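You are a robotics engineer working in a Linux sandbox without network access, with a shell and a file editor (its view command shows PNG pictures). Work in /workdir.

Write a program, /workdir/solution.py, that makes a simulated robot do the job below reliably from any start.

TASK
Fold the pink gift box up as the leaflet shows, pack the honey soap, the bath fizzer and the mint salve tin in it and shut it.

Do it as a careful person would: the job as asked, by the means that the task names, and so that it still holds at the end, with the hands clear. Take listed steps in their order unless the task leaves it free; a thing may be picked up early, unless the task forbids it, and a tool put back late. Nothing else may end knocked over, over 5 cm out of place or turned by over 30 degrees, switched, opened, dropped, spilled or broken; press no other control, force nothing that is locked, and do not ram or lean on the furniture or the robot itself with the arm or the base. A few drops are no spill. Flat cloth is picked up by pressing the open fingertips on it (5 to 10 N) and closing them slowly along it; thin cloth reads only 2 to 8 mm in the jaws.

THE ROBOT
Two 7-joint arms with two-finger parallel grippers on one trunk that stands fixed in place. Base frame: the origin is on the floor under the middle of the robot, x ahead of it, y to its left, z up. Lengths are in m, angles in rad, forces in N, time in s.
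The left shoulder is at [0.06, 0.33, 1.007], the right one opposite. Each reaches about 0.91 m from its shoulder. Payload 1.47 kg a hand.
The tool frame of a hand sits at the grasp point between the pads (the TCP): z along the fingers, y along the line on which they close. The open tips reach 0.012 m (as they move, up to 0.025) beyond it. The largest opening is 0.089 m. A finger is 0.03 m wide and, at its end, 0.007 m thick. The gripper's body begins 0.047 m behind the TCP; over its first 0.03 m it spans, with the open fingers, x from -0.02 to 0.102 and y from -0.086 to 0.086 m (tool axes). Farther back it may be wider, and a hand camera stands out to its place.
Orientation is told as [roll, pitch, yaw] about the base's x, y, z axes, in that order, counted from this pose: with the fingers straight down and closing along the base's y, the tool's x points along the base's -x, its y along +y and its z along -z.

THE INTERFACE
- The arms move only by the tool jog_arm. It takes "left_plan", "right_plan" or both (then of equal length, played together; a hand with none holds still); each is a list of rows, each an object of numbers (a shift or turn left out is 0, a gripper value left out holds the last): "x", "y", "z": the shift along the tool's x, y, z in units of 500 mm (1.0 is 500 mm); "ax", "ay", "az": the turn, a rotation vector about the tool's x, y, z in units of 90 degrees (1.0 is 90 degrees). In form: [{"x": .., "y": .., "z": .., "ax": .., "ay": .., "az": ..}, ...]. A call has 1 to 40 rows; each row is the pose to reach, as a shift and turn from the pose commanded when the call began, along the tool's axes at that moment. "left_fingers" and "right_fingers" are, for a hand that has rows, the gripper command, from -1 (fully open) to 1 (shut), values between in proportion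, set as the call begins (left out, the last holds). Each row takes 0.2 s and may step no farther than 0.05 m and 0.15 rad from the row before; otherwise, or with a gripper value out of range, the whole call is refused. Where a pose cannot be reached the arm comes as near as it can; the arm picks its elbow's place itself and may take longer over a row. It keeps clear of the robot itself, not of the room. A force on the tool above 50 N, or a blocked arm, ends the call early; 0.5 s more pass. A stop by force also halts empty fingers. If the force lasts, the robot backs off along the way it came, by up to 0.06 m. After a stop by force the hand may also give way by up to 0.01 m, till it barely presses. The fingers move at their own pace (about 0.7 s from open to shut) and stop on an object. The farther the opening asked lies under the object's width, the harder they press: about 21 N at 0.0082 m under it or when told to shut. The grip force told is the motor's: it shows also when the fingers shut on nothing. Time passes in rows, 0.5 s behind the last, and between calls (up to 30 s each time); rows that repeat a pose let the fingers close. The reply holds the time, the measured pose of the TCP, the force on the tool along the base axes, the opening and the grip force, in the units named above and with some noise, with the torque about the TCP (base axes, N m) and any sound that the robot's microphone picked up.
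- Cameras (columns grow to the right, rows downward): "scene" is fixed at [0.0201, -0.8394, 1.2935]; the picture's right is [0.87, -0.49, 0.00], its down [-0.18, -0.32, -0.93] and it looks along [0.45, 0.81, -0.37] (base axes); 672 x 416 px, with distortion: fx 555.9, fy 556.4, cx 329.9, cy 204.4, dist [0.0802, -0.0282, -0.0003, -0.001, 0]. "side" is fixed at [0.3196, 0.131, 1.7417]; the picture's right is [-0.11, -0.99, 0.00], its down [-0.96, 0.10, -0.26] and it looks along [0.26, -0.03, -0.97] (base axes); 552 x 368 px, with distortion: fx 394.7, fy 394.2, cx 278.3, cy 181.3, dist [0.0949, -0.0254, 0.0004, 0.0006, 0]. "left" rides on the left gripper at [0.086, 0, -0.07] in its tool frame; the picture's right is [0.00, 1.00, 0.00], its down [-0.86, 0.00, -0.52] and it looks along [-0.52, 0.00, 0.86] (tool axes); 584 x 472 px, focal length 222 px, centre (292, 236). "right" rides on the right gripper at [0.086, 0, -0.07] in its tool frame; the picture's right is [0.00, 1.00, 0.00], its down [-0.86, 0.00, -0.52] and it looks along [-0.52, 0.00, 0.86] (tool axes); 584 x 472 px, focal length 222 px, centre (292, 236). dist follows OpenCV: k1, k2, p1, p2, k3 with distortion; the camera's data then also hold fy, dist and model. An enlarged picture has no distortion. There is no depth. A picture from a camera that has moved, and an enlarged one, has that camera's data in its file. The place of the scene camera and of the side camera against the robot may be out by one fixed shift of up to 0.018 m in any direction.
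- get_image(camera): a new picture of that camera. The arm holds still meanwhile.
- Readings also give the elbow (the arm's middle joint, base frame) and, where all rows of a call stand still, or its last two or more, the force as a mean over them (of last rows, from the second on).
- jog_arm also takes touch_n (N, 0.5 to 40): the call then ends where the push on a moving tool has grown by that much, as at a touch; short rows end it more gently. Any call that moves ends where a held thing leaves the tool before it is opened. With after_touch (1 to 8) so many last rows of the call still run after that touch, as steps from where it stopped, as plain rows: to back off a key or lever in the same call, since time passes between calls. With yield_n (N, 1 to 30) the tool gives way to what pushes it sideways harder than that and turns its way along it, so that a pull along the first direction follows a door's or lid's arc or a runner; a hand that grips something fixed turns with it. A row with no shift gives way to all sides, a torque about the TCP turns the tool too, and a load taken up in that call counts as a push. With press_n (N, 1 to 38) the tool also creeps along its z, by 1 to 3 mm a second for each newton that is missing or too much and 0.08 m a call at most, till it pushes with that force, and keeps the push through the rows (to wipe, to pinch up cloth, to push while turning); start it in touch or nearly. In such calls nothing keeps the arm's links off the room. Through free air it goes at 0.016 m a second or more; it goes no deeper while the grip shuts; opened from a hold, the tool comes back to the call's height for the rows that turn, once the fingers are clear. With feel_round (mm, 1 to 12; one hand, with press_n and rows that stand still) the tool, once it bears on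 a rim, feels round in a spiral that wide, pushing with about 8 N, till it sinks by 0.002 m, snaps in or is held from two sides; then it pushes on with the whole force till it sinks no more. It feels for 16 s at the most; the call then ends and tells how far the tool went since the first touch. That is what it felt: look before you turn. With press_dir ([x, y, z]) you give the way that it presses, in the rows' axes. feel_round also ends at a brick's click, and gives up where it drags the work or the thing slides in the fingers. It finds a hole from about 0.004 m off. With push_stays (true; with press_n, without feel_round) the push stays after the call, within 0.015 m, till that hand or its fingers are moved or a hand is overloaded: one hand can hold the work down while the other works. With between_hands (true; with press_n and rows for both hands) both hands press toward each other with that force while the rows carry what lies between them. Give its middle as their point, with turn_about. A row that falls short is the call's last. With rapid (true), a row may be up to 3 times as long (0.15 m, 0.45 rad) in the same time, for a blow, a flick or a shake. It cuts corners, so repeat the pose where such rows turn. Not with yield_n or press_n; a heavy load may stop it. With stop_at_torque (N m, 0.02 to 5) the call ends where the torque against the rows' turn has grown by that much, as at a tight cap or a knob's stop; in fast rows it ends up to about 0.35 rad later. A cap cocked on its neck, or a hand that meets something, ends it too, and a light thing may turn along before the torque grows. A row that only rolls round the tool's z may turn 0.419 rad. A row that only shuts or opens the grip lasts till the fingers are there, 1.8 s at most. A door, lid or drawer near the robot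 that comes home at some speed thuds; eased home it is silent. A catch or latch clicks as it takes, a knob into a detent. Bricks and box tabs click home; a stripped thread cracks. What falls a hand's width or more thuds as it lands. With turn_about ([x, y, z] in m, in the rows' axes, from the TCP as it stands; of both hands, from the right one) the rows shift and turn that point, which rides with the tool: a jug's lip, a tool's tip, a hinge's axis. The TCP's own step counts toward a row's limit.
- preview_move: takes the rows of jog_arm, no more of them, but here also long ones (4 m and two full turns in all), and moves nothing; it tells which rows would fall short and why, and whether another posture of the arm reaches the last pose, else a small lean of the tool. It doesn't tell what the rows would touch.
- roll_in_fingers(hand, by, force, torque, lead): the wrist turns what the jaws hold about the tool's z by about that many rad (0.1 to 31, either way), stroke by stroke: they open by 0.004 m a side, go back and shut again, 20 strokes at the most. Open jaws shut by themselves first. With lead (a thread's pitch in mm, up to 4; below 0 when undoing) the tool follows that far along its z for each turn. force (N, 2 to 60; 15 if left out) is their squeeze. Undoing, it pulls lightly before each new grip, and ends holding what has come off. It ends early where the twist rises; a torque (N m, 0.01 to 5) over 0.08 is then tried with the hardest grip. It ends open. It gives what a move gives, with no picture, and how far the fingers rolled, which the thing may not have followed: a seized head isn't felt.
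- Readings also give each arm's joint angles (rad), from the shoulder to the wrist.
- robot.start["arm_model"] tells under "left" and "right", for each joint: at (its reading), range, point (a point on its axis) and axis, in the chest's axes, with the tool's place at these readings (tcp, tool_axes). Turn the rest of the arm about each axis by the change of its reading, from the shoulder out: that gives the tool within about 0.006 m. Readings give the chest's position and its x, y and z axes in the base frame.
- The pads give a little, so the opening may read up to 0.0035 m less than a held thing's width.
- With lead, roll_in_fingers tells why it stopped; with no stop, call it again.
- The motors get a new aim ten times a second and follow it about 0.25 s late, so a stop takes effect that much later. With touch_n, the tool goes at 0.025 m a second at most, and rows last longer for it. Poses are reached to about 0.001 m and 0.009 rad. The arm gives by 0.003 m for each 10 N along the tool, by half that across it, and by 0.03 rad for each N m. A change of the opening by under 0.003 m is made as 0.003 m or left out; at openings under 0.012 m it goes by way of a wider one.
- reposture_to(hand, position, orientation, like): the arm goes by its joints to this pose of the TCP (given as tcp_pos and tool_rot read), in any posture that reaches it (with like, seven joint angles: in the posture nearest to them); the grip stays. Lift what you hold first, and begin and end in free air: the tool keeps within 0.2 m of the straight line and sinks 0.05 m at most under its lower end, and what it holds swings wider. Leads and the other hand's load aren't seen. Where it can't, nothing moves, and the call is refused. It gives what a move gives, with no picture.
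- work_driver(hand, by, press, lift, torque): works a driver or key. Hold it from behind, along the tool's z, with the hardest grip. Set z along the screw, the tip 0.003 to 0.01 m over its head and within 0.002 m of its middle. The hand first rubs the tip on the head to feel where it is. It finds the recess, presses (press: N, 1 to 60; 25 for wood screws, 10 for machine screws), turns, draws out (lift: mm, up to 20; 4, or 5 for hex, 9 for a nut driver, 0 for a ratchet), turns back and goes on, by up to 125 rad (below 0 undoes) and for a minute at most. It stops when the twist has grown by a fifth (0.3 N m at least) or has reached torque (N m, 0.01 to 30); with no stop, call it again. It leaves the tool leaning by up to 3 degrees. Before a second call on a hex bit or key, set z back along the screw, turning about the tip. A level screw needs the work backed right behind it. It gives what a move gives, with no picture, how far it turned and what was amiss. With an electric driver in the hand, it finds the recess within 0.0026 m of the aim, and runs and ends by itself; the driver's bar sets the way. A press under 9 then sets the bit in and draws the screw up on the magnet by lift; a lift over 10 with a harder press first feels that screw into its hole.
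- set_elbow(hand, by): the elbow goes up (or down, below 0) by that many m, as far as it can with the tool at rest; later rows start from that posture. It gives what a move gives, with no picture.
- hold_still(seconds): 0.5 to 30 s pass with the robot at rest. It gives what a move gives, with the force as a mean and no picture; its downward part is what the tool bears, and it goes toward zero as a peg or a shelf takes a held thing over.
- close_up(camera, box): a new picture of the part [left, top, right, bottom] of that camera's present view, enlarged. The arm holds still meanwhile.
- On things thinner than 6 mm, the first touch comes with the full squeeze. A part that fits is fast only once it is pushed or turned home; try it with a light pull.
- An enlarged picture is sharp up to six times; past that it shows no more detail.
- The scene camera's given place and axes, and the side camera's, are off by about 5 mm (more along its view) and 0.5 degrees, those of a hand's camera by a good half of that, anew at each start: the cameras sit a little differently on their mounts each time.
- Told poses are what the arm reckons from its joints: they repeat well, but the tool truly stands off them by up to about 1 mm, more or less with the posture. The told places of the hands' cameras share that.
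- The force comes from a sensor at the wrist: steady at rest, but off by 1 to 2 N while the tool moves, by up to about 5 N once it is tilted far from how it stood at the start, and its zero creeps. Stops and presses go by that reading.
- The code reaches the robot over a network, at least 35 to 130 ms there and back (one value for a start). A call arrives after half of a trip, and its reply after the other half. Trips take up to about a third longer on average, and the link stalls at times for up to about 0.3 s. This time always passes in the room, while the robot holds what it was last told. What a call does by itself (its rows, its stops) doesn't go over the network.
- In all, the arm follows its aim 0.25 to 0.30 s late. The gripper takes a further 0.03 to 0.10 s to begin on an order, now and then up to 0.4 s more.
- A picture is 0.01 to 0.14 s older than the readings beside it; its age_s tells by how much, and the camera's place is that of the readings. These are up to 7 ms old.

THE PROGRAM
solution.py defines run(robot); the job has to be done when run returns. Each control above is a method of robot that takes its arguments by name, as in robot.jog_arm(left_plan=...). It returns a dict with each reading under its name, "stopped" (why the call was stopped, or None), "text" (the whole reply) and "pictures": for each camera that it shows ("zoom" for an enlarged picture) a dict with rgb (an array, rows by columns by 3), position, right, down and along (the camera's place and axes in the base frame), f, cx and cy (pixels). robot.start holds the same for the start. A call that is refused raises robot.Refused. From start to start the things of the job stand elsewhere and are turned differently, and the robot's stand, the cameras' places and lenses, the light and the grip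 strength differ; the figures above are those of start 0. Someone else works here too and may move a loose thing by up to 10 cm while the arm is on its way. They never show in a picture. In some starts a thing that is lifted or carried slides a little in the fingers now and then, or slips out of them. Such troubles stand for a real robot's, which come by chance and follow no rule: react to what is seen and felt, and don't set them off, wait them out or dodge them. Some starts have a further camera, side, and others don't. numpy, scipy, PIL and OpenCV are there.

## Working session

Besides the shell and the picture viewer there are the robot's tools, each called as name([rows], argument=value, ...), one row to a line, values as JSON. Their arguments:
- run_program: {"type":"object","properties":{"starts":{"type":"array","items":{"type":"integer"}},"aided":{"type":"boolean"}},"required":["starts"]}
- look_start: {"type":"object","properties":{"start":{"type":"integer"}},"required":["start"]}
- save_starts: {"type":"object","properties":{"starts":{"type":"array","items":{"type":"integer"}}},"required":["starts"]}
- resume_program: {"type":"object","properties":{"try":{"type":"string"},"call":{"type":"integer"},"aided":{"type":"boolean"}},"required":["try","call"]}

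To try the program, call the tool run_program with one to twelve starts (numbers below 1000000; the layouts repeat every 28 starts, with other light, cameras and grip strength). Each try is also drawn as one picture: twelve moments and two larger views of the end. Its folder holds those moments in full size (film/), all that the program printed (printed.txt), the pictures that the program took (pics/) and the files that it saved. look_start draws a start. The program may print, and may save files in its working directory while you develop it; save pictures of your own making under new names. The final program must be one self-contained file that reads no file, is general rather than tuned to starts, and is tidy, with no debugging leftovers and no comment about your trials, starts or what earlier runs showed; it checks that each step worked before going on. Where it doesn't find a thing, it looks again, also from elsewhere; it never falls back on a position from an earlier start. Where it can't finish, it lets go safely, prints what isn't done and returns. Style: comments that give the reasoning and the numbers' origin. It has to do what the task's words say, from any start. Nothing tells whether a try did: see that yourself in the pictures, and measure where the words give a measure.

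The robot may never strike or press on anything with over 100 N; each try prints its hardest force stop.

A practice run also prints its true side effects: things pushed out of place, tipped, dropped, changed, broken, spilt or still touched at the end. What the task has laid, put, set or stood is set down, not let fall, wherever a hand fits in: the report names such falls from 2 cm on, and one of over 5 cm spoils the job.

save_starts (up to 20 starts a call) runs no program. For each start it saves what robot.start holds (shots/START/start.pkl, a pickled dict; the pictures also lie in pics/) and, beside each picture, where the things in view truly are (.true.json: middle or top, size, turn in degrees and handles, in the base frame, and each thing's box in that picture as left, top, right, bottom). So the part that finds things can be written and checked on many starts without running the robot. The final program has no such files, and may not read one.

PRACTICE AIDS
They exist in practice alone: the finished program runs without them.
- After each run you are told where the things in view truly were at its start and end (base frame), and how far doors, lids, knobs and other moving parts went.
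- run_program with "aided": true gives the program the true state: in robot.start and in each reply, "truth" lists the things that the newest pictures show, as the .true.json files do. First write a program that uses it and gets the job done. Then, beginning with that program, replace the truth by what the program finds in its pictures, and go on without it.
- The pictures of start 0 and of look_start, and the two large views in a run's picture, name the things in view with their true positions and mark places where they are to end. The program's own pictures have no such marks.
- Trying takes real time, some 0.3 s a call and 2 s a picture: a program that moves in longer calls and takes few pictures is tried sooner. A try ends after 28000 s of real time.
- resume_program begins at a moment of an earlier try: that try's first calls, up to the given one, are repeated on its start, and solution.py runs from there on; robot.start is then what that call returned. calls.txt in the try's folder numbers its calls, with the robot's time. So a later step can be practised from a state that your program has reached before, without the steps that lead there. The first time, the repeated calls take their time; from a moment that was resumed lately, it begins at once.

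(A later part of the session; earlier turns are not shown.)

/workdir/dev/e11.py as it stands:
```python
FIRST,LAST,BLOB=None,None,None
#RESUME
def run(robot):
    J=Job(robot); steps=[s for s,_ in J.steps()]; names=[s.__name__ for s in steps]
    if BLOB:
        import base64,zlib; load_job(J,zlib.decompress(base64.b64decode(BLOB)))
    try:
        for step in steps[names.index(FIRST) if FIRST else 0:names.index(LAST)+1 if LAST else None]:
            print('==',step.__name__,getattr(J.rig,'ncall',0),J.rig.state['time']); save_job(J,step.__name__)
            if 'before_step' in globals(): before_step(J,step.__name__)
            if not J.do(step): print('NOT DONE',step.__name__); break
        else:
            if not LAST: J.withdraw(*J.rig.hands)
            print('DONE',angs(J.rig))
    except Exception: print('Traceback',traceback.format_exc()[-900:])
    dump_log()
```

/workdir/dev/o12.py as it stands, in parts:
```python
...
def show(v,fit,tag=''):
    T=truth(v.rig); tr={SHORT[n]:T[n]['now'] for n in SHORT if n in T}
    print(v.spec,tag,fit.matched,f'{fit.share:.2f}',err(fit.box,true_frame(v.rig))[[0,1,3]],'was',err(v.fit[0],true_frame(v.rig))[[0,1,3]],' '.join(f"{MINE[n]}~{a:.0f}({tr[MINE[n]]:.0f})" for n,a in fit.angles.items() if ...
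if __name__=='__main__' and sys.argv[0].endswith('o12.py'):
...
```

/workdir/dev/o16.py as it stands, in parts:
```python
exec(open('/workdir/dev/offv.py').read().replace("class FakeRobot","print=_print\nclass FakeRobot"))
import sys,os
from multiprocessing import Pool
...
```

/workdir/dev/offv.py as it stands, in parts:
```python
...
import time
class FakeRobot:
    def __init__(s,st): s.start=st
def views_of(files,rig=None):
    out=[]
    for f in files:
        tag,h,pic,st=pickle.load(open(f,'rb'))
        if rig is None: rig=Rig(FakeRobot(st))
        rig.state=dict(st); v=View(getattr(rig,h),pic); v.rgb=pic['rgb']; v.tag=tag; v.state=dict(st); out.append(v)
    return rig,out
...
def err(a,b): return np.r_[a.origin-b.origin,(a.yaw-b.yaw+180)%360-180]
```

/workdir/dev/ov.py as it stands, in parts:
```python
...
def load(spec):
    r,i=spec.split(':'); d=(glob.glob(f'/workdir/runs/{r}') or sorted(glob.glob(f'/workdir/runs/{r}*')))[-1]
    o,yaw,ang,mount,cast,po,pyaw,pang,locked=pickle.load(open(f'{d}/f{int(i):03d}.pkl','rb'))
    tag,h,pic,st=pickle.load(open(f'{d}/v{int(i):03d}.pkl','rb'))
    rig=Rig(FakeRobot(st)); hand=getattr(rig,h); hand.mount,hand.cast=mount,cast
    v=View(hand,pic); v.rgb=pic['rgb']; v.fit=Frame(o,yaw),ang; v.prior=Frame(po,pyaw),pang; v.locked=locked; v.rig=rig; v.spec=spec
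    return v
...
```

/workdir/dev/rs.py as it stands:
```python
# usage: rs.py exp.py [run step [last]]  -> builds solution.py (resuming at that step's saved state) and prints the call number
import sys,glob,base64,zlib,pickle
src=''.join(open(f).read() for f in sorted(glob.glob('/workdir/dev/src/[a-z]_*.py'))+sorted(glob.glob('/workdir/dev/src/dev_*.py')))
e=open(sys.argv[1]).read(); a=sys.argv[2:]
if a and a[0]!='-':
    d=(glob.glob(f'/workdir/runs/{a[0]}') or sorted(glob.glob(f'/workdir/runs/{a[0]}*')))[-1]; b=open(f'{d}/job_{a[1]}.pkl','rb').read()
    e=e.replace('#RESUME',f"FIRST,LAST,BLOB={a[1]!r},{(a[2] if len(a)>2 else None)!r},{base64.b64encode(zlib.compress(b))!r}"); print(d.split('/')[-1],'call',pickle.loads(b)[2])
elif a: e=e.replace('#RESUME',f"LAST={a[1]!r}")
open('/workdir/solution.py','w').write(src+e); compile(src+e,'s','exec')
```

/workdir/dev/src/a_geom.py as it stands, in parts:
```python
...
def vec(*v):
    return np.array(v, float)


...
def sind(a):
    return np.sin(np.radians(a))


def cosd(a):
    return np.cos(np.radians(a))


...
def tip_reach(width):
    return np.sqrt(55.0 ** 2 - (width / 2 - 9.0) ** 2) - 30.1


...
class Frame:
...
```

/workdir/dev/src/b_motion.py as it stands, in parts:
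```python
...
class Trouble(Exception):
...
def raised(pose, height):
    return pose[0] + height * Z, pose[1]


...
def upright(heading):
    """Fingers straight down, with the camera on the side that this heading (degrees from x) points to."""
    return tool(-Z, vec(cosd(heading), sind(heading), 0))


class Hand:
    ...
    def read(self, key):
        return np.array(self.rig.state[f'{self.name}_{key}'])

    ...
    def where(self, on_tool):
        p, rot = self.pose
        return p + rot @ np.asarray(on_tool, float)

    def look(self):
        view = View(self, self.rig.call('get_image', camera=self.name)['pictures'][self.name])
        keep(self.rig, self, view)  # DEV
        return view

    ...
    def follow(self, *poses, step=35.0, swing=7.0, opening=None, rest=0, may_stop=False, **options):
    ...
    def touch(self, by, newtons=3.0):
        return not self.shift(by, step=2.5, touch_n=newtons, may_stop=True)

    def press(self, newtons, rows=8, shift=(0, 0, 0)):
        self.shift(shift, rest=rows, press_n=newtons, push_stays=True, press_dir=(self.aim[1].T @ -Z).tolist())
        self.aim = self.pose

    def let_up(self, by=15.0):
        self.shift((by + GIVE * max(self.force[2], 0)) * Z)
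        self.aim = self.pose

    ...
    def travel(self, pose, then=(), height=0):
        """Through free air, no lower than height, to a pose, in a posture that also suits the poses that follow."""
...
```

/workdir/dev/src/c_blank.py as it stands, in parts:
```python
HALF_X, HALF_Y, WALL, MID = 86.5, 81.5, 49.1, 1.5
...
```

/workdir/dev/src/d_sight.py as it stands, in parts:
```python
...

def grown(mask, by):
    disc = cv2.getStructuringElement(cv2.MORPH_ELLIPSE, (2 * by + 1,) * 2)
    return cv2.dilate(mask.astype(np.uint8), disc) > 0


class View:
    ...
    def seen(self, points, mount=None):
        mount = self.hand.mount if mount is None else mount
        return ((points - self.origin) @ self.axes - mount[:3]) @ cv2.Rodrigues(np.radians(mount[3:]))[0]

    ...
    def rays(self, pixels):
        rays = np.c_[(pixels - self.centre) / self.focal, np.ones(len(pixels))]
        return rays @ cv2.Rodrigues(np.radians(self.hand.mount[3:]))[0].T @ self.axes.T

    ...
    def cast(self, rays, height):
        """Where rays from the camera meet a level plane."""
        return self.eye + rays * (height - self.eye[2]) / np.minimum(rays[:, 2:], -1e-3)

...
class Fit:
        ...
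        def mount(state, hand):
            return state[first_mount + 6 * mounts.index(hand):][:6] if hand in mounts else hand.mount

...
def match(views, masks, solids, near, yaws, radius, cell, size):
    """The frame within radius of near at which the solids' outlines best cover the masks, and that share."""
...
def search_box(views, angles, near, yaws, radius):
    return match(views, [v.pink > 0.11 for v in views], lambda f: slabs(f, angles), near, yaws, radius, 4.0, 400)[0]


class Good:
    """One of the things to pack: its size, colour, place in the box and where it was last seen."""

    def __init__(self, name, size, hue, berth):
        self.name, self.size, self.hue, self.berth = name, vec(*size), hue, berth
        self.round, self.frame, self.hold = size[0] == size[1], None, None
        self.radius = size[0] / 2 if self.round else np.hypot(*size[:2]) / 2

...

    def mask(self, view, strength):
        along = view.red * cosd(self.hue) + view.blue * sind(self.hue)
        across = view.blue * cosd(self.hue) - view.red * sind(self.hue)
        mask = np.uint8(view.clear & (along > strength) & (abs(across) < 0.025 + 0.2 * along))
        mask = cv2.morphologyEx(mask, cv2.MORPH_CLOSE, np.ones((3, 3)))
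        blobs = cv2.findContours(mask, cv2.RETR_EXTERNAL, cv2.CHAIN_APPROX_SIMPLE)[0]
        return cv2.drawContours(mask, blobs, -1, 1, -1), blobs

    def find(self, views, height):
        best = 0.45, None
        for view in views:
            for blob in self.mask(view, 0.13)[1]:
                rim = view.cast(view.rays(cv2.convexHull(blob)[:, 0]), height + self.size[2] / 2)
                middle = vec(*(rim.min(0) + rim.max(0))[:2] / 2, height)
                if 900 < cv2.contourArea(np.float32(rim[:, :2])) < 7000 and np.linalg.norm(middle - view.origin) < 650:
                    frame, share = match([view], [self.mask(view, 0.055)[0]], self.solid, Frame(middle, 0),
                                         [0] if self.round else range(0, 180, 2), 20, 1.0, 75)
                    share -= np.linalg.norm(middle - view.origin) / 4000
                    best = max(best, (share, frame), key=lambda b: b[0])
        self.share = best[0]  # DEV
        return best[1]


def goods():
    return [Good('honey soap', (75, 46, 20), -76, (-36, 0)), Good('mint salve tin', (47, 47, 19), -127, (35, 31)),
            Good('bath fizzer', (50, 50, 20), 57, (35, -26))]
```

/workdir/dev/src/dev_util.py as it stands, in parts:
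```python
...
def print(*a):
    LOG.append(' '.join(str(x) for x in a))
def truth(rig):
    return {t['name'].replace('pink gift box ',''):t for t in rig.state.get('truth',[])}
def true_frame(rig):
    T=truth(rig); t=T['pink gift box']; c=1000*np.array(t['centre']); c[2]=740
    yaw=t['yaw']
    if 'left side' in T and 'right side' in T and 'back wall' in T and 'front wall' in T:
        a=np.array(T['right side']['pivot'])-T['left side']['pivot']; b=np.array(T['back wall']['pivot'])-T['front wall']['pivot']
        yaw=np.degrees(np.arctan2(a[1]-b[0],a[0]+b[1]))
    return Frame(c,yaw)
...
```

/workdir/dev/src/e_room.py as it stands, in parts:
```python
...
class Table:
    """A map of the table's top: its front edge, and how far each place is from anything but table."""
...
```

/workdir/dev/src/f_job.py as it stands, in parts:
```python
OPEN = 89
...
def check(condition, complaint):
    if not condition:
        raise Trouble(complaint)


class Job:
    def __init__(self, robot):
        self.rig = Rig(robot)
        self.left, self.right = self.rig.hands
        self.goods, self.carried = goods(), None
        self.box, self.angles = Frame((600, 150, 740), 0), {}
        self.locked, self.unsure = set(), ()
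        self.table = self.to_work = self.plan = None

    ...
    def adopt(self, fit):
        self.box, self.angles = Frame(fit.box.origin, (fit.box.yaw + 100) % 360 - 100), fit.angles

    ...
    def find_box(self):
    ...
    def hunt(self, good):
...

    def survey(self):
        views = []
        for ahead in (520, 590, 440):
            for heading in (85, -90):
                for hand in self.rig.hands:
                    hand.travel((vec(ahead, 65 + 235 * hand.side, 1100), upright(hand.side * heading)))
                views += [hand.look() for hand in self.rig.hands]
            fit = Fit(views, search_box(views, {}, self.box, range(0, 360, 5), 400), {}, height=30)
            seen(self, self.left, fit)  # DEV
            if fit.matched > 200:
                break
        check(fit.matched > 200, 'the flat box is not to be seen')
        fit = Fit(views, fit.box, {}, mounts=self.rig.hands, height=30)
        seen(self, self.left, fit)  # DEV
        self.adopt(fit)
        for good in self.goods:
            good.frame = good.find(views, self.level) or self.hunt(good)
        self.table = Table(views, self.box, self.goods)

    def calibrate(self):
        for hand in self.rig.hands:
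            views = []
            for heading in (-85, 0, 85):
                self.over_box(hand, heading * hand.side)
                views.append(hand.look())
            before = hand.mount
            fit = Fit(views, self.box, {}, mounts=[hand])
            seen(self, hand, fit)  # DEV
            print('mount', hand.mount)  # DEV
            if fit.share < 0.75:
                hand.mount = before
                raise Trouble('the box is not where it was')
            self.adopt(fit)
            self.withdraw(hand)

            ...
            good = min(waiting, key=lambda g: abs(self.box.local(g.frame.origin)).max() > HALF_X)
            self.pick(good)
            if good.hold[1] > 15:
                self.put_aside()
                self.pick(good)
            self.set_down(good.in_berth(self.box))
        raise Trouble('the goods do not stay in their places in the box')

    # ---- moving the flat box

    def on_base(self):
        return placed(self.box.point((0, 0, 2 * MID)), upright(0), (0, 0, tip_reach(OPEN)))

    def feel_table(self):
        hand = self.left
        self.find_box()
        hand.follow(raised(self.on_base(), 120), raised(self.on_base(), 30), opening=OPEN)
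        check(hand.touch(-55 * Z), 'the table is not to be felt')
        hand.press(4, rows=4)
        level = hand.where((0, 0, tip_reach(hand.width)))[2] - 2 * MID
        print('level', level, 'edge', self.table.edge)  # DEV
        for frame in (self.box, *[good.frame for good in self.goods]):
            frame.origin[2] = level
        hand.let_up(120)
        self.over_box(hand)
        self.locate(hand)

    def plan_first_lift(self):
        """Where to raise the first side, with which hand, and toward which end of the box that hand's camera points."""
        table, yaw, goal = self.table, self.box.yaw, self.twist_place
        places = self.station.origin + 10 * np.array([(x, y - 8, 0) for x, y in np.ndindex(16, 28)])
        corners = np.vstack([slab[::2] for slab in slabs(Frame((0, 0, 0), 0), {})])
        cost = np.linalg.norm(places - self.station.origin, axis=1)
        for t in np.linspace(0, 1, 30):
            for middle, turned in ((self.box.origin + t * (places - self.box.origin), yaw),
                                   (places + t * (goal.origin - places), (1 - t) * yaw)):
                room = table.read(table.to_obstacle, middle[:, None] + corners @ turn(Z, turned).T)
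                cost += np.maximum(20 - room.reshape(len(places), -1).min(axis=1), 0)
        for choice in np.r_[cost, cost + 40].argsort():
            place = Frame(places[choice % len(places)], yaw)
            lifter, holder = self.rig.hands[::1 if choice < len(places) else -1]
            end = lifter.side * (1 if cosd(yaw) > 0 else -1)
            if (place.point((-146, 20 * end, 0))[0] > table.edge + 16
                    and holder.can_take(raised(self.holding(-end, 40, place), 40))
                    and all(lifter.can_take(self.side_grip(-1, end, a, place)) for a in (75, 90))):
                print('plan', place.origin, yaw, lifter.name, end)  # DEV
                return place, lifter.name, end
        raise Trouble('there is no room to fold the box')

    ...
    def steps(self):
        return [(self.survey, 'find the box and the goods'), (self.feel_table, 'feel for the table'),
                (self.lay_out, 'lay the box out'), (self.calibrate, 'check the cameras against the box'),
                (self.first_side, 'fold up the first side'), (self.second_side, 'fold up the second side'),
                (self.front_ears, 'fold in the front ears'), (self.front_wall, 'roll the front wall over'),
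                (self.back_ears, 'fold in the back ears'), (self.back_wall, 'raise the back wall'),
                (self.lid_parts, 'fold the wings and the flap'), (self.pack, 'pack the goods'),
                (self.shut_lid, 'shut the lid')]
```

```bash
cd /workdir && python3 - <<'E'
import pickle,numpy as np
R=pickle.load(open('dev/finds.pkl','rb'))
f=[r for r in R if r[5]>=20 and r[3]>0.3]
for r in sorted(f,key=lambda r:-r[4])[:16]: print(*r)
print()
t=[r for r in R if r[5]<15 and r[3]>0.45]
for r in sorted(t,key=lambda r:r[4])[:10]: print(*r)
E
```

```text
050_start12 044 honey soap 0.44 0.73 21 [459. 102.]
050_start12 043 honey soap 0.46 0.72 22 [458. 104.]
052_start7 049 honey soap 0.33 0.7 20 [462. 113.]
051_start13 047 honey soap 0.36 0.69 23 [464. 113.]
051_start13 050 honey soap 0.35 0.69 24 [463. 113.]
050_start0 042 honey soap 0.48 0.47 531 [ 735. -776.]
050_start0 043 honey soap 0.54 0.47 869 [ 518. -775.]
050_start0 044 honey soap 0.48 0.47 871 [ 519. -776.]
052_start3 007 honey soap 0.32 0.38 529 [1010. -501.]
050_start0 042 honey soap 0.6 0.21 252 [ 859. -418.]
051_start13 047 honey soap 0.34 0.21 358 [836. 135.]
051_start13 050 honey soap 0.35 0.21 358 [837. 122.]
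051_start6 043 honey soap 0.51 0.19 252 [ 898. -416.]
050_start12 036 honey soap 0.72 0.18 681 [974. 324.]
050_start12 039 honey soap 0.69 0.18 681 [970. 326.]
052_start26 025 honey soap 0.74 0.18 793 [133. 453.]

051_start6 054 mint salve tin 0.94 0.23 1 [597. 132.]
051_start6 046 mint salve tin 0.93 0.25 1 [597. 131.]
051_start6 051 mint salve tin 0.95 0.25 2 [596. 131.]
052_start11 017 mint salve tin 0.6 0.25 11 [ 437. -178.]
051_start6 056 mint salve tin 0.94 0.26 2 [597. 131.]
052_start2 001 mint salve tin 0.56 0.26 7 [474.   4.]
052_start3 018 mint salve tin 1.16 0.26 2 [ 527. -178.]
052_start4 004 mint salve tin 1.09 0.26 5 [ 449. -177.]
052_start4 025 mint salve tin 0.69 0.26 1 [ 453. -175.]
050_start0 001 mint salve tin 0.87 0.27 1 [492.  54.]
```

```bash
cd /workdir && python3 - <<'E'
import re
p='dev/src/d_sight.py'; s=open(p).read()
s=s.replace("""    def __init__(self, name, size, hue, berth):
        self.name, self.size, self.hue, self.berth = name, vec(*size), hue, berth
""","""    def __init__(self, name, size, hue, vivid, berth):
        self.name, self.size, self.hue, self.vivid, self.berth = name, vec(*size), hue, vivid, berth
""")
old=s[s.index("    def mask(self, view, strength):"):s.index("def goods():")]
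new='''    def blobs(self, view, strength, core=0.0):
        along = view.red * cosd(self.hue) + view.blue * sind(self.hue)
        across = view.blue * cosd(self.hue) - view.red * sind(self.hue)
        mask = np.uint8(view.clear & (along > strength) & (abs(across) < 0.025 + 0.2 * along))
        mask = cv2.morphologyEx(mask, cv2.MORPH_CLOSE, np.ones((3, 3)))
        for blob in cv2.findContours(mask, cv2.RETR_EXTERNAL, cv2.CHAIN_APPROX_SIMPLE)[0]:
            if cv2.contourArea(blob) > 10 and np.percentile(along[filled(mask, [blob])], 80) > core:
                yield blob

    def find(self, views, height):
        best = 0.4, None
        for view in views:
            for blob in self.blobs(view, 0.13, self.vivid):
                rim = view.cast(view.rays(cv2.convexHull(blob)[:, 0]), height + self.size[2] / 2)
                middle = vec(*(rim.min(0) + rim.max(0))[:2] / 2, height)
                away = np.linalg.norm(middle - view.origin)
                if 900 < cv2.contourArea(np.float32(rim[:, :2])) < 7000 and away < 650:
                    frame, share = match([view], [filled(view.clear, list(self.blobs(view, 0.055)))], self.solid,
                                         Frame(middle, 0), [0] if self.round else range(0, 180, 2), 20, 1.0, 75)
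                    moved = np.linalg.norm(middle - self.frame.origin) if self.frame else 0
                    best = max(best, (share - away / 4000 - moved / 2000, frame), key=lambda b: b[0])
        self.share = best[0]  # DEV
        return best[1]


'''
s=s.replace(old,new.replace("best = 0.4, None","best = 0.45, None"))
s=s.replace("""    return [Good('honey soap', (75, 46, 20), -76, (-36, 0)), Good('mint salve tin', (47, 47, 19), -127, (35, 31)),
            Good('bath fizzer', (50, 50, 20), 57, (35, -26))]""","""    return [Good('honey soap', (75, 46, 20), -76, 0.3, (-36, 0)),
            Good('mint salve tin', (47, 47, 19), -127, 0.15, (35, 31)),
            Good('bath fizzer', (50, 50, 20), 57, 0.2, (35, -26))]""")
s=s.replace("def grown(mask, by):","""def filled(like, contours):
    return cv2.drawContours(np.zeros(like.shape, np.uint8), contours, -1, 1, -1) > 0


def grown(mask, by):""")
open(p,'w').write(s)

p='dev/src/f_job.py'; s=open(p).read()
old=s[s.index("    def survey(self):"):s.index("    def calibrate(self):")]
new='''    def look_round(self):
        views = []
        for ahead in (520, 590, 440):
            for heading in (85, -90):
                for hand in self.rig.hands:
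                    hand.travel((vec(ahead, 65 + 235 * hand.side, 1100), upright(hand.side * heading)))
                views += [hand.look() for hand in self.rig.hands]
            fit = Fit(views, search_box(views, {}, self.box, range(0, 360, 5), 400), {}, height=30)
            seen(self, self.left, fit)  # DEV
            if fit.matched > 200:
                self.adopt(Fit(views, fit.box, {}, mounts=self.rig.hands, height=30))
                return views
        raise Trouble('the flat box is not to be seen')

    def feel_table(self):
        hand = self.left
        self.find_box()
        hand.follow(raised(self.on_base(), 120), raised(self.on_base(), 30), opening=OPEN)
        check(hand.touch(-55 * Z), 'the table is not to be felt')
        hand.press(4, rows=4)
        level = hand.where((0, 0, tip_reach(hand.width)))[2] - 2 * MID
        hand.let_up(120)
        return level

    def survey(self):
        for hand in self.rig.hands:
            hand.mount = np.zeros(6)
        views = self.look_round()
        box = self.box
        fit = Fit(views, Frame((*box.origin[:2], self.feel_table()), box.yaw), {}, mounts=self.rig.hands)
        seen(self, self.left, fit)  # DEV
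        check(fit.good, 'the pictures do not agree with the height of the table')
        self.adopt(fit)
        for good in self.goods:
            good.frame = good.find(views, self.level) or self.hunt(good)
        self.table = Table(views, self.box, self.goods)
        print('level', self.level, 'edge', self.table.edge, [h.mount for h in self.rig.hands])  # DEV
        self.find_box()

'''
s=s.replace(old,new)
i=s.index("    def feel_table(self):",s.index("# ---- moving the flat box")); s=s[:i]+s[s.index("    def plan_first_lift(self):"):]
s=s.replace("""        return [(self.survey, 'find the box and the goods'), (self.feel_table, 'feel for the table'),
                (self.lay_out""","""        return [(self.survey, 'find the box and the goods'),
                (self.lay_out""")
open(p,'w').write(s)
E
grep -n "feel_table\|\.mask(" dev/src/*.py; cat > dev/o17.py <<'E'
exec(open('/workdir/dev/offv.py').read().replace("class FakeRobot","print=_print\nclass FakeRobot"))
for d in sorted(glob.glob('/workdir/runs/05[12]_*')):
    fs=sorted(glob.glob(d+'/v*.pkl'))[:6]
    rig,vs=views_of(fs); views=vs[:4]
    rig.state=vs[3].state
    try: t=true_frame(rig)
    except Exception: rig.state=vs[2].state; t=true_frame(rig)
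    fit=Fit(views,search_box(views,{},Frame((600,150,740),0),range(0,360,5),400),{},height=30)
    fit=Fit(views,fit.box,{},mounts=rig.hands,height=30); z=fit.box.origin[2]
    t0=time.process_time()
    fit=Fit(views,Frame((*fit.box.origin[:2],740),fit.box.yaw),{},mounts=rig.hands)
    T=truth(rig); G=goods(); e=[]
    for g in G:
        f=g.find(views,740); TT={**truth(type('R',(),{'state':vs[1].state})),**T}
        e.append(None if f is None else round(np.linalg.norm(f.origin[:2]-1000*np.array(TT[g.name]['centre'][:2])),1))
    print(d[-12:],round(z),f'{fit.share:.2f}',err(fit.box,t),[h.mount[2].round(1) for h in rig.hands],[(round(f.share,2),err(f.box,t).round(1).tolist()) for v in vs[4:6] if v.hand is rig.left for f in [Fit([v],fit.box,{})]],e,round(time.process_time()-t0,1))
E
python3 dev/o17.py
```

```text
dev/src/f_job.py:148:    def feel_table(self):
dev/src/f_job.py:163:        fit = Fit(views, Frame((*box.origin[:2], self.feel_table()), box.yaw), {}, mounts=self.rig.hands)
/051_start13 740 0.96 [ 2.2 -0.5 -0.   0. ] [np.float64(-0.2), np.float64(2.2)] [(0.94, [2.5, -0.1, -0.0, 0.0]), (0.92, [3.4, 0.2, -0.0, 0.1])] [np.float64(3.3), np.float64(1.8), np.float64(0.7)] 1.0
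/051_start22 743 0.82 [2.5 2.  0.  0.2] [np.float64(8.4), np.float64(2.6)] [(0.94, [2.4, 1.1, -0.0, 0.2]), (0.93, [2.5, 1.0, -0.0, 0.3])] [np.float64(1.5), np.float64(8.6), np.float64(5.7)] 0.8
s/051_start6 741 0.97 [-2.5 -0.6  0.   0.4] [np.float64(-0.2), np.float64(-2.0)] [(0.98, [-1.8, 0.8, -0.0, 0.3]), (0.92, [-1.0, 1.1, 0.0, 0.4])] [np.float64(1.5), np.float64(1.3), np.float64(2.4)] 0.8
/052_start10 740 0.98 [-0.8 -0.7 -0.   0. ] [np.float64(-2.2), np.float64(3.1)] [(0.97, [-0.8, -0.8, -0.0, -0.0]), (0.96, [-1.1, -1.4, -0.0, -0.0])] [np.float64(6.8), np.float64(3.9), np.float64(6.2)] 0.8
/052_start11 742 0.98 [ 1. -1.  0.  0.] [np.float64(0.4), np.float64(2.3)] [(0.96, [1.1, -0.4, -0.0, -0.1]), (0.91, [1.4, -0.9, -0.0, -0.0])] [np.float64(5.3), np.float64(2.7), np.float64(6.7)] 1.0
s/052_start2 744 0.96 [ 0.1  0.3  0.  -0.1] [np.float64(5.0), np.float64(-0.7)] [(0.94, [0.5, 0.2, -0.0, -0.1]), (0.83, [1.4, -0.6, -0.0, 0.1])] [np.float64(3.8), np.float64(2.1), np.float64(1.6)] 0.8
/052_start22 743 0.83 [2.5 2.  0.  0.2] [np.float64(8.3), np.float64(2.7)] [(0.93, [2.4, 0.5, -0.0, 0.2]), (0.94, [2.2, 0.8, -0.0, 0.3])] [np.float64(1.8), np.float64(8.4), np.float64(4.4)] 0.8
/052_start26 744 0.95 [0.8 0.4 0.  0.6] [np.float64(3.2), np.float64(-1.6)] [(0.97, [-0.1, -0.2, -0.0, 0.3]), (0.81, [1.1, -0.6, -0.0, 0.3])] [np.float64(2.8), np.float64(1.7), np.float64(2.0)] 0.8
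s/052_start3 744 0.95 [-0.8  0.8  0.  -0. ] [np.float64(6.0), np.float64(2.7)] [(0.94, [-0.8, 0.3, 0.0, 0.0]), (0.95, [-0.8, -0.1, -0.0, 0.1])] [np.float64(1.1), np.float64(1.4), np.float64(0.6)] 0.8
s/052_start4 743 0.99 [-0.5 -1.7  0.  -0.2] [np.float64(2.3), np.float64(2.4)] [(0.97, [-0.6, -1.8, -0.0, -0.2]), (0.96, [-0.3, -1.5, -0.0, -0.2])] [np.float64(4.4), np.float64(5.3), np.float64(5.6)] 0.9
s/052_start5 743 0.97 [ 0.3 -0.4  0.   0.1] [np.float64(2.2), np.float64(-3.3)] [(0.98, [-0.3, -0.9, -0.0, 0.0]), (0.9, [-0.3, -1.4, -0.0, -0.1])] [np.float64(1.5), np.float64(0.5), np.float64(0.2)] 0.9
s/052_start7 738 0.95 [-1.6  1.8 -0.  -0. ] [np.float64(1.8), np.float64(-3.7)] [(0.96, [-1.0, 0.9, -0.0, -0.4]), (0.9, [1.7, 0.5, -0.0, -0.2])] [np.float64(3.0), np.float64(1.9), np.float64(2.9)] 0.8
s/052_start9 746 0.97 [ 0.5 -1.5  0.   0.1] [np.float64(4.1), np.float64(3.1)] [(0.95, [0.5, -1.2, 0.0, 0.0]), (0.93, [1.3, -1.5, 0.0, 0.1])] [np.float64(3.2), np.float64(3.4), np.float64(3.6)] 0.8
```

```bash
cd /workdir && python3 dev/rs.py dev/e11.py && cp -r dev/src dev/bak/src_053
```

```text
(no output)
```

run_program(starts=[9,14,15,16,17,18,19,20,21,23,24,25], aided=true)

```text
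start 9: the program ran to its end; ended at 1058 s after 506 calls; force stops 0; side effects: none; picture: runs/053_start9/film.png
truly, at the start (base frame, m): pink gift box middle [0.678, 0.324, 0.741], turned 33.0 degrees; honey soap middle [0.589, -0.122, 0.75], turned -77.0 degrees; pink gift box inside top [0.677, 0.325, 0.743], turned 33.0 degrees; bath fizzer middle [0.723, -0.143, 0.75], turned 131.0 degrees; mint salve tin middle [0.62, -0.032, 0.749], turned -67.0 degrees; pink gift box left back ear middle [0.528, 0.353, 0.741], turned to 0.0 degrees (shut 90.0, open 0.0); pink gift box left side middle [0.585, 0.264, 0.741], turned to 0.0 degrees (shut 90.0, open 0.0); pink gift box left front ear middle [0.643, 0.174, 0.741], turned to -0.0 degrees (shut 90.0, open 0.0); pink gift box left lid wing middle [0.48, 0.447, 0.741], turned to 0.0 degrees (shut 90.0, open 0.0); pink gift box back wall middle [0.621, 0.413, 0.741], turned to -0.0 degrees (shut 90.0, open 0.0)
truly, at the end (base frame, m): pink gift box middle [0.564, 0.101, 0.741], turned 0.0 degrees; honey soap middle [0.529, 0.094, 0.753], turned -90.0 degrees; pink gift box inside top [0.564, 0.103, 0.743], turned 0.0 degrees; bath fizzer middle [0.6, 0.072, 0.753], turned -169.0 degrees; mint salve tin middle [0.6, 0.131, 0.753], turned 8.0 degrees; pink gift box left back ear middle [0.504, 0.179, 0.766], turned to 89.4 degrees (shut 90.0, open 0.0); pink gift box back wall middle [0.563, 0.184, 0.766], turned to 87.4 degrees (shut 90.0, open 0.0); pink gift box right back ear middle [0.623, 0.18, 0.766], turned to 89.4 degrees (shut 90.0, open 0.0); pink gift box left lid wing middle [0.481, 0.104, 0.772], turned to 87.9 degrees (shut 90.0, open 0.0); pink gift box lid middle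 [0.564, 0.108, 0.791], turned to 92.0 degrees (shut 90.0, open 0.0); pink gift box left side middle [0.477, 0.1, 0.766], turned to 89.4 degrees (shut 90.0, open 0.0); pink gift box left front ear middle [0.506, 0.022, 0.766], turned to 89.6 degrees (shut 90.0, open 0.0); pink gift box wall top middle [0.564, 0.022, 0.791], turned to 88.2 degrees (shut 90.0, open 0.0)
truly, parts that move: pink gift box left back ear turns from 90 (shut) to 0 (open) degrees: 0 at the start, -24.5 to 145.6 on the way, 89.4 at the end; pink gift box left side turns from 90 (shut) to 0 (open) degrees: 0 at the start, 0 to 146.5 on the way, 89.4 at the end; pink gift box left front ear turns from 90 (shut) to 0 (open) degrees: -0 at the start, -24.1 to 146.6 on the way, 89.6 at the end; pink gift box left lid wing turns from 90 (shut) to 0 (open) degrees: 0 at the start, 0 to 147.6 on the way, 87.9 at the end; pink gift box back wall turns from 90 (shut) to 0 (open) degrees: -0 at the start, -1.9 to 90.5 on the way, 87.4 at the end; pink gift box lid turns from 90 (shut) to 0 (open) degrees: -0 at the start, -2.6 to 92 on the way, 92 at the end; pink gift box front wall turns from 90 (shut) to 0 (open) degrees: -0 at the start, -0 to 90.5 on the way, 89.4 at the end; pink gift box wall top turns from 90 (shut) to 0 (open) degrees: -0 at the start, -0 to 98 on the way, 88.2 at the end
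DONE

start 14: the program ran to its end; ended at 1029 s after 493 calls; force stops 0; side effects: none; picture: runs/053_start14/film.png
truly, at the start (base frame, m): pink gift box middle [0.643, 0.063, 0.741], turned 34.0 degrees; honey soap middle [0.585, -0.335, 0.75], turned 94.0 degrees; pink gift box inside top [0.642, 0.065, 0.743], turned 34.0 degrees; bath fizzer middle [0.517, -0.131, 0.75], turned 59.0 degrees; mint salve tin middle [0.616, -0.194, 0.749], turned 143.0 degrees; pink gift box left back ear middle [0.492, 0.09, 0.741], turned to 0.0 degrees (shut 90.0, open 0.0); pink gift box left lid wing middle [0.442, 0.183, 0.741], turned to 0.0 degrees (shut 90.0, open 0.0); pink gift box back wall middle [0.584, 0.152, 0.741], turned to -0.0 degrees (shut 90.0, open 0.0); pink gift box left side middle [0.55, 0.002, 0.741], turned to 0.0 degrees (shut 90.0, open 0.0); pink gift box lid middle [0.528, 0.236, 0.741], turned to 0.0 degrees (shut 90.0, open 0.0); pink gift box lid flap middle [0.475, 0.317, 0.741], turned to 0.0 degrees (shut 90.0, open 0.0); pink gift box right lid wing middle [0.611, 0.295, 0.741], turned to 0.0 degrees (shut 90.0, open 0.0); pink gift box left front ear middle [0.61, -0.087, 0.741], turned to -0.0 degrees (shut 90.0, open 0.0); pink gift box right back ear middle [0.677, 0.213, 0.741], turned to 0.0 degrees (shut 90.0, open 0.0); pink gift box front wall middle [0.702, -0.025, 0.741], turned to -0.0 degrees (shut 90.0, open 0.0); pink gift box right side middle [0.735, 0.125, 0.741], turned to 0.0 degrees (shut 90.0, open 0.0)
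truly, at the end (base frame, m): pink gift box middle [0.518, 0.101, 0.741], turned 0.0 degrees; honey soap middle [0.481, 0.099, 0.753], turned 90.0 degrees; pink gift box inside top [0.518, 0.103, 0.743], turned 0.0 degrees; bath fizzer middle [0.552, 0.075, 0.753], turned 134.0 degrees; mint salve tin middle [0.552, 0.134, 0.753], turned -156.0 degrees; pink gift box left back ear middle [0.459, 0.18, 0.766], turned to 89.4 degrees (shut 90.0, open 0.0); pink gift box back wall middle [0.518, 0.184, 0.766], turned to 87.4 degrees (shut 90.0, open 0.0); pink gift box right back ear middle [0.577, 0.179, 0.766], turned to 89.4 degrees (shut 90.0, open 0.0); pink gift box lid middle [0.518, 0.108, 0.791], turned to 91.8 degrees (shut 90.0, open 0.0); pink gift box left lid wing middle [0.435, 0.105, 0.773], turned to 87.8 degrees (shut 90.0, open 0.0); pink gift box left side middle [0.431, 0.101, 0.766], turned to 89.2 degrees (shut 90.0, open 0.0); pink gift box right lid wing middle [0.601, 0.105, 0.773], turned to 87.8 degrees (shut 90.0, open 0.0); pink gift box wall top middle [0.518, 0.023, 0.791], turned to 87.5 degrees (shut 90.0, open 0.0); pink gift box right side middle [0.605, 0.101, 0.766], turned to 89.2 degrees (shut 90.0, open 0.0); pink gift box left front ear middle [0.46, 0.023, 0.766], turned to 89.6 degrees (shut 90.0, open 0.0); pink gift box front wall middle [0.518, 0.019, 0.766], turned to 89.4 degrees (shut 90.0, open 0.0)
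truly, parts that move: pink gift box left back ear turns from 90 (shut) to 0 (open) degrees: 0 at the start, -24.8 to 146.3 on the way, 89.4 at the end; pink gift box left lid wing turns from 90 (shut) to 0 (open) degrees: 0 at the start, 0 to 147.5 on the way, 87.8 at the end; pink gift box back wall turns from 90 (shut) to 0 (open) degrees: -0 at the start, -1.9 to 90.5 on the way, 87.4 at the end; pink gift box left side turns from 90 (shut) to 0 (open) degrees: 0 at the start, 0 to 146.6 on the way, 89.2 at the end; pink gift box lid turns from 90 (shut) to 0 (open) degrees: 0 at the start, -2.8 to 91.8 on the way, 91.8 at the end; pink gift box lid flap turns from 90 (shut) to 0 (open) degrees: 0 at the start, -2.6 to 121.1 on the way, 87.7 at the end; pink gift box right lid wing turns from 90 (shut) to 0 (open) degrees: 0 at the start, -0.1 to 147.7 on the way, 87.8 at the end; pink gift box left front ear turns from 90 (shut) to 0 (open) degrees: -0 at the start, -24.4 to 146.2 on the way, 89.6 at the end
DONE

start 15: the program ran to its end; ended at 960 s after 469 calls; force stops 0; side effects: none; picture: runs/053_start15/film.png
truly, at the start (base frame, m): pink gift box middle [0.566, 0.034, 0.741], turned -15.0 degrees; honey soap middle [0.509, -0.253, 0.75], turned -142.0 degrees; pink gift box inside top [0.567, 0.035, 0.743], turned -15.0 degrees; bath fizzer middle [0.744, -0.252, 0.75], turned 139.0 degrees; mint salve tin middle [0.813, -0.101, 0.749], turned -97.0 degrees; pink gift box left back ear middle [0.486, 0.164, 0.741], turned to 0.0 degrees (shut 90.0, open 0.0); pink gift box left side middle [0.459, 0.062, 0.741], turned to -0.0 degrees (shut 90.0, open 0.0); pink gift box left lid wing middle [0.523, 0.263, 0.741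], turned to 0.0 degrees (shut 90.0, open 0.0); pink gift box back wall middle [0.593, 0.136, 0.741], turned to -0.0 degrees (shut 90.0, open 0.0); pink gift box left front ear middle [0.431, -0.042, 0.741], turned to -0.0 degrees (shut 90.0, open 0.0); pink gift box lid middle [0.619, 0.234, 0.741], turned to 0.0 degrees (shut 90.0, open 0.0); pink gift box front wall middle [0.539, -0.069, 0.741], turned to -0.0 degrees (shut 90.0, open 0.0); pink gift box inner wall middle [0.525, -0.123, 0.741], turned to 0.0 degrees (shut 90.0, open 0.0); pink gift box wall top middle [0.532, -0.096, 0.741], turned to -0.0 degrees (shut 90.0, open 0.0); pink gift box right back ear middle [0.701, 0.107, 0.741], turned to 0.0 degrees (shut 90.0, open 0.0); pink gift box right side middle [0.674, 0.005, 0.741], turned to 0.0 degrees (shut 90.0, open 0.0)
truly, at the end (base frame, m): pink gift box middle [0.517, 0.1, 0.741], turned 0.0 degrees; honey soap middle [0.482, 0.096, 0.753], turned -90.0 degrees; pink gift box inside top [0.517, 0.102, 0.743], turned 0.0 degrees; bath fizzer middle [0.552, 0.073, 0.753], turned -161.0 degrees; mint salve tin middle [0.553, 0.132, 0.753], turned -22.0 degrees; pink gift box left back ear middle [0.458, 0.179, 0.766], turned to 89.4 degrees (shut 90.0, open 0.0); pink gift box back wall middle [0.518, 0.183, 0.766], turned to 87.3 degrees (shut 90.0, open 0.0); pink gift box right back ear middle [0.577, 0.178, 0.766], turned to 89.4 degrees (shut 90.0, open 0.0); pink gift box lid middle [0.517, 0.107, 0.791], turned to 92.0 degrees (shut 90.0, open 0.0); pink gift box left lid wing middle [0.435, 0.104, 0.772], turned to 87.9 degrees (shut 90.0, open 0.0); pink gift box left side middle [0.431, 0.1, 0.766], turned to 89.5 degrees (shut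 90.0, open 0.0); pink gift box right lid wing middle [0.6, 0.104, 0.772], turned to 87.8 degrees (shut 90.0, open 0.0); pink gift box wall top middle [0.517, 0.021, 0.79], turned to 91.4 degrees (shut 90.0, open 0.0); pink gift box right side middle [0.604, 0.1, 0.766], turned to 89.6 degrees (shut 90.0, open 0.0); pink gift box left front ear middle [0.46, 0.022, 0.766], turned to 89.6 degrees (shut 90.0, open 0.0); pink gift box front wall middle [0.517, 0.018, 0.766], turned to 89.4 degrees (shut 90.0, open 0.0)
truly, parts that move: pink gift box left back ear turns from 90 (shut) to 0 (open) degrees: 0 at the start, -23.5 to 146.6 on the way, 89.4 at the end; pink gift box left side turns from 90 (shut) to 0 (open) degrees: -0 at the start, -0 to 146.1 on the way, 89.5 at the end; pink gift box left lid wing turns from 90 (shut) to 0 (open) degrees: 0 at the start, 0 to 147.7 on the way, 87.9 at the end; pink gift box back wall turns from 90 (shut) to 0 (open) degrees: -0 at the start, -1.8 to 90.5 on the way, 87.3 at the end; pink gift box left front ear turns from 90 (shut) to 0 (open) degrees: -0 at the start, -23.1 to 146.2 on the way, 89.6 at the end; pink gift box lid turns from 90 (shut) to 0 (open) degrees: 0 at the start, -2.3 to 92 on the way, 92 at the end; pink gift box front wall turns from 90 (shut) to 0 (open) degrees: -0 at the start, -0 to 90.6 on the way, 89.4 at the end; pink gift box inner wall turns from 90 (shut) to 0 (open) degrees: 0 at the start, 0 to 109.4 on the way, 87.7 at the end
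DONE

start 16: the program ran to its end; ended at 1017 s after 481 calls; force stops 0; side effects: none; picture: runs/053_start16/film.png
truly, at the start (base frame, m): pink gift box middle [0.566, 0.139, 0.741], turned 12.0 degrees; honey soap middle [0.52, -0.14, 0.75], turned 80.0 degrees; pink gift box inside top [0.566, 0.141, 0.743], turned 12.0 degrees; bath fizzer middle [0.673, -0.241, 0.75], turned -62.0 degrees; mint salve tin middle [0.627, -0.12, 0.749], turned 15.0 degrees; pink gift box left side middle [0.457, 0.117, 0.741], turned to 0.0 degrees (shut 90.0, open 0.0); pink gift box left back ear middle [0.436, 0.22, 0.741], turned to 0.0 degrees (shut 90.0, open 0.0); pink gift box back wall middle [0.544, 0.243, 0.741], turned to -0.0 degrees (shut 90.0, open 0.0); pink gift box left front ear middle [0.479, 0.011, 0.741], turned to -0.0 degrees (shut 90.0, open 0.0); pink gift box left lid wing middle [0.424, 0.325, 0.741], turned to 0.0 degrees (shut 90.0, open 0.0); pink gift box inner wall middle [0.599, -0.019, 0.741], turned to 0.0 degrees (shut 90.0, open 0.0); pink gift box lid middle [0.524, 0.342, 0.741], turned to 0.0 degrees (shut 90.0, open 0.0); pink gift box front wall middle [0.588, 0.035, 0.741], turned to -0.0 degrees (shut 90.0, open 0.0); pink gift box wall top middle [0.594, 0.008, 0.741], turned to -0.0 degrees (shut 90.0, open 0.0); pink gift box right side middle [0.675, 0.162, 0.741], turned to 0.0 degrees (shut 90.0, open 0.0); pink gift box right back ear middle [0.653, 0.266, 0.741], turned to 0.0 degrees (shut 90.0, open 0.0)
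truly, at the end (base frame, m): pink gift box middle [0.515, 0.102, 0.741], turned 0.0 degrees; honey soap middle [0.481, 0.096, 0.753], turned 90.0 degrees; pink gift box inside top [0.515, 0.104, 0.743], turned 0.0 degrees; bath fizzer middle [0.552, 0.073, 0.753], turned -2.0 degrees; mint salve tin middle [0.552, 0.132, 0.753], turned 75.0 degrees; pink gift box back wall middle [0.515, 0.185, 0.766], turned to 87.4 degrees (shut 90.0, open 0.0); pink gift box right back ear middle [0.574, 0.181, 0.766], turned to 89.4 degrees (shut 90.0, open 0.0); pink gift box lid middle [0.515, 0.11, 0.791], turned to 92.5 degrees (shut 90.0, open 0.0); pink gift box left side middle [0.428, 0.102, 0.766], turned to 89.2 degrees (shut 90.0, open 0.0); pink gift box right lid wing middle [0.598, 0.107, 0.772], turned to 87.7 degrees (shut 90.0, open 0.0); pink gift box wall top middle [0.515, 0.024, 0.791], turned to 88.4 degrees (shut 90.0, open 0.0); pink gift box right side middle [0.602, 0.103, 0.766], turned to 89.3 degrees (shut 90.0, open 0.0); pink gift box left front ear middle [0.458, 0.024, 0.766], turned to 89.6 degrees (shut 90.0, open 0.0); pink gift box front wall middle [0.515, 0.021, 0.766], turned to 89.4 degrees (shut 90.0, open 0.0)
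truly, parts that move: pink gift box left side turns from 90 (shut) to 0 (open) degrees: 0 at the start, 0 to 146.1 on the way, 89.2 at the end; pink gift box left back ear turns from 90 (shut) to 0 (open) degrees: 0 at the start, -23.4 to 145.4 on the way, 89.4 at the end; pink gift box back wall turns from 90 (shut) to 0 (open) degrees: -0 at the start, -1.9 to 90.5 on the way, 87.4 at the end; pink gift box left front ear turns from 90 (shut) to 0 (open) degrees: -0 at the start, -23 to 145.9 on the way, 89.6 at the end; pink gift box left lid wing turns from 90 (shut) to 0 (open) degrees: 0 at the start, -0.2 to 147.5 on the way, 87.8 at the end; pink gift box inner wall turns from 90 (shut) to 0 (open) degrees: 0 at the start, -0.9 to 109.5 on the way, 90.8 at the end; pink gift box lid turns from 90 (shut) to 0 (open) degrees: 0 at the start, -2.7 to 92.5 on the way, 92.5 at the end; pink gift box front wall turns from 90 (shut) to 0 (open) degrees: -0 at the start, -0 to 90.6 on the way, 89.4 at the end
DONE

start 17: the program ran to its end; ended at 1053 s after 517 calls; force stops 0; side effects: none; picture: runs/053_start17/film.png
truly, at the start (base frame, m): pink gift box middle [0.568, 0.246, 0.741], turned 34.0 degrees; honey soap middle [0.515, 0.003, 0.75], turned -160.0 degrees; pink gift box inside top [0.567, 0.247, 0.743], turned 34.0 degrees; bath fizzer middle [0.721, 0.029, 0.75], turned 16.0 degrees; mint salve tin middle [0.644, -0.013, 0.749], turned -6.0 degrees; pink gift box left back ear middle [0.417, 0.271, 0.741], turned to 0.0 degrees (shut 90.0, open 0.0); pink gift box left side middle [0.476, 0.183, 0.741], turned to 0.0 degrees (shut 90.0, open 0.0); pink gift box left lid wing middle [0.366, 0.363, 0.741], turned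 to 0.0 degrees (shut 90.0, open 0.0); pink gift box back wall middle [0.508, 0.334, 0.741], turned to -0.0 degrees (shut 90.0, open 0.0); pink gift box lid middle [0.452, 0.417, 0.741], turned to 0.0 degrees (shut 90.0, open 0.0); pink gift box left front ear middle [0.537, 0.094, 0.741], turned to -0.0 degrees (shut 90.0, open 0.0); pink gift box front wall middle [0.628, 0.158, 0.741], turned to -0.0 degrees (shut 90.0, open 0.0); pink gift box lid flap middle [0.398, 0.497, 0.741], turned to 0.0 degrees (shut 90.0, open 0.0); pink gift box right back ear middle [0.601, 0.396, 0.741], turned to 0.0 degrees (shut 90.0, open 0.0); pink gift box right lid wing middle [0.533, 0.477, 0.741], turned to 0.0 degrees (shut 90.0, open 0.0); pink gift box wall top middle [0.643, 0.135, 0.741], turned to -0.0 degrees (shut 90.0, open 0.0)
truly, at the end (base frame, m): pink gift box middle [0.515, 0.101, 0.741], turned 0.0 degrees; honey soap middle [0.48, 0.096, 0.753], turned -89.0 degrees; pink gift box inside top [0.515, 0.103, 0.743], turned 0.0 degrees; bath fizzer middle [0.552, 0.074, 0.753], turned 91.0 degrees; mint salve tin middle [0.551, 0.131, 0.753], turned 69.0 degrees; pink gift box left back ear middle [0.456, 0.179, 0.766], turned to 89.4 degrees (shut 90.0, open 0.0); pink gift box back wall middle [0.515, 0.184, 0.766], turned to 87.3 degrees (shut 90.0, open 0.0); pink gift box right back ear middle [0.574, 0.18, 0.766], turned to 89.4 degrees (shut 90.0, open 0.0); pink gift box lid middle [0.515, 0.108, 0.792], turned to 91.4 degrees (shut 90.0, open 0.0); pink gift box left lid wing middle [0.433, 0.104, 0.773], turned to 88.4 degrees (shut 90.0, open 0.0); pink gift box left side middle [0.428, 0.101, 0.766], turned to 89.2 degrees (shut 90.0, open 0.0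); pink gift box right lid wing middle [0.598, 0.105, 0.773], turned to 87.7 degrees (shut 90.0, open 0.0); pink gift box wall top middle [0.515, 0.022, 0.791], turned to 88.3 degrees (shut 90.0, open 0.0); pink gift box right side middle [0.602, 0.101, 0.766], turned to 89.2 degrees (shut 90.0, open 0.0); pink gift box left front ear middle [0.458, 0.022, 0.766], turned to 89.6 degrees (shut 90.0, open 0.0); pink gift box front wall middle [0.515, 0.019, 0.766], turned to 89.4 degrees (shut 90.0, open 0.0)
truly, parts that move: pink gift box left back ear turns from 90 (shut) to 0 (open) degrees: 0 at the start, -24.9 to 145.1 on the way, 89.4 at the end; pink gift box left side turns from 90 (shut) to 0 (open) degrees: 0 at the start, 0 to 146.6 on the way, 89.2 at the end; pink gift box left lid wing turns from 90 (shut) to 0 (open) degrees: 0 at the start, 0 to 148.5 on the way, 88.4 at the end; pink gift box back wall turns from 90 (shut) to 0 (open) degrees: -0 at the start, -1.9 to 90.5 on the way, 87.3 at the end; pink gift box lid turns from 90 (shut) to 0 (open) degrees: 0 at the start, -2.7 to 91.8 on the way, 91.4 at the end; pink gift box left front ear turns from 90 (shut) to 0 (open) degrees: -0 at the start, -24.5 to 146.5 on the way, 89.6 at the end; pink gift box front wall turns from 90 (shut) to 0 (open) degrees: -0 at the start, -0 to 90.6 on the way, 89.4 at the end; pink gift box lid flap turns from 90 (shut) to 0 (open) degrees: 0 at the start, -2.6 to 121.5 on the way, 88 at the end
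DONE

start 18: the program ran to its end; ended at 999 s after 478 calls; force stops 0; side effects: none; picture: runs/053_start18/film.png
truly, at the start (base frame, m): pink gift box middle [0.592, 0.163, 0.741], turned -23.0 degrees; honey soap middle [0.675, -0.091, 0.75], turned 8.0 degrees; pink gift box inside top [0.592, 0.164, 0.743], turned -23.0 degrees; bath fizzer middle [0.528, -0.261, 0.75], turned -96.0 degrees; mint salve tin middle [0.775, -0.297, 0.749], turned 30.0 degrees; pink gift box left front ear middle [0.448, 0.107, 0.741], turned to -0.0 degrees (shut 90.0, open 0.0); pink gift box left side middle [0.489, 0.206, 0.741], turned to 0.0 degrees (shut 90.0, open 0.0); pink gift box front wall middle [0.55, 0.065, 0.741], turned to -0.0 degrees (shut 90.0, open 0.0); pink gift box wall top middle [0.539, 0.039, 0.741], turned to -0.0 degrees (shut 90.0, open 0.0); pink gift box inner wall middle [0.529, 0.014, 0.741], turned to 0.0 degrees (shut 90.0, open 0.0); pink gift box left back ear middle [0.531, 0.303, 0.741], turned to 0.0 degrees (shut 90.0, open 0.0); pink gift box back wall middle [0.633, 0.26, 0.741], turned to -0.0 degrees (shut 90.0, open 0.0); pink gift box right front ear middle [0.652, 0.02, 0.741], turned to -0.0 degrees (shut 90.0, open 0.0); pink gift box right side middle [0.694, 0.119, 0.741], turned to 0.0 degrees (shut 90.0, open 0.0); pink gift box left lid wing middle [0.581, 0.396, 0.741], turned to 0.0 degrees (shut 90.0, open 0.0); pink gift box right back ear middle [0.735, 0.217, 0.741], turned to 0.0 degrees (shut 90.0, open 0.0)
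truly, at the end (base frame, m): pink gift box middle [0.515, 0.101, 0.741], turned 0.0 degrees; honey soap middle [0.481, 0.091, 0.753], turned 90.0 degrees; pink gift box inside top [0.515, 0.103, 0.743], turned 0.0 degrees; bath fizzer middle [0.552, 0.072, 0.753], turned -36.0 degrees; mint salve tin middle [0.552, 0.128, 0.753], turned 90.0 degrees; pink gift box left back ear middle [0.456, 0.179, 0.766], turned to 89.4 degrees (shut 90.0, open 0.0); pink gift box back wall middle [0.515, 0.183, 0.766], turned to 88.0 degrees (shut 90.0, open 0.0); pink gift box right back ear middle [0.574, 0.18, 0.766], turned to 89.4 degrees (shut 90.0, open 0.0); pink gift box lid middle [0.515, 0.108, 0.791], turned to 91.8 degrees (shut 90.0, open 0.0); pink gift box left lid wing middle [0.433, 0.104, 0.772], turned to 88.1 degrees (shut 90.0, open 0.0); pink gift box left side middle [0.428, 0.101, 0.766], turned to 89.2 degrees (shut 90.0, open 0.0); pink gift box right lid wing middle [0.598, 0.105, 0.772], turned to 87.7 degrees (shut 90.0, open 0.0); pink gift box wall top middle [0.515, 0.022, 0.791], turned to 88.7 degrees (shut 90.0, open 0.0); pink gift box right side middle [0.602, 0.101, 0.766], turned to 89.2 degrees (shut 90.0, open 0.0); pink gift box left front ear middle [0.458, 0.022, 0.766], turned to 89.6 degrees (shut 90.0, open 0.0); pink gift box front wall middle [0.515, 0.019, 0.766], turned to 89.4 degrees (shut 90.0, open 0.0)
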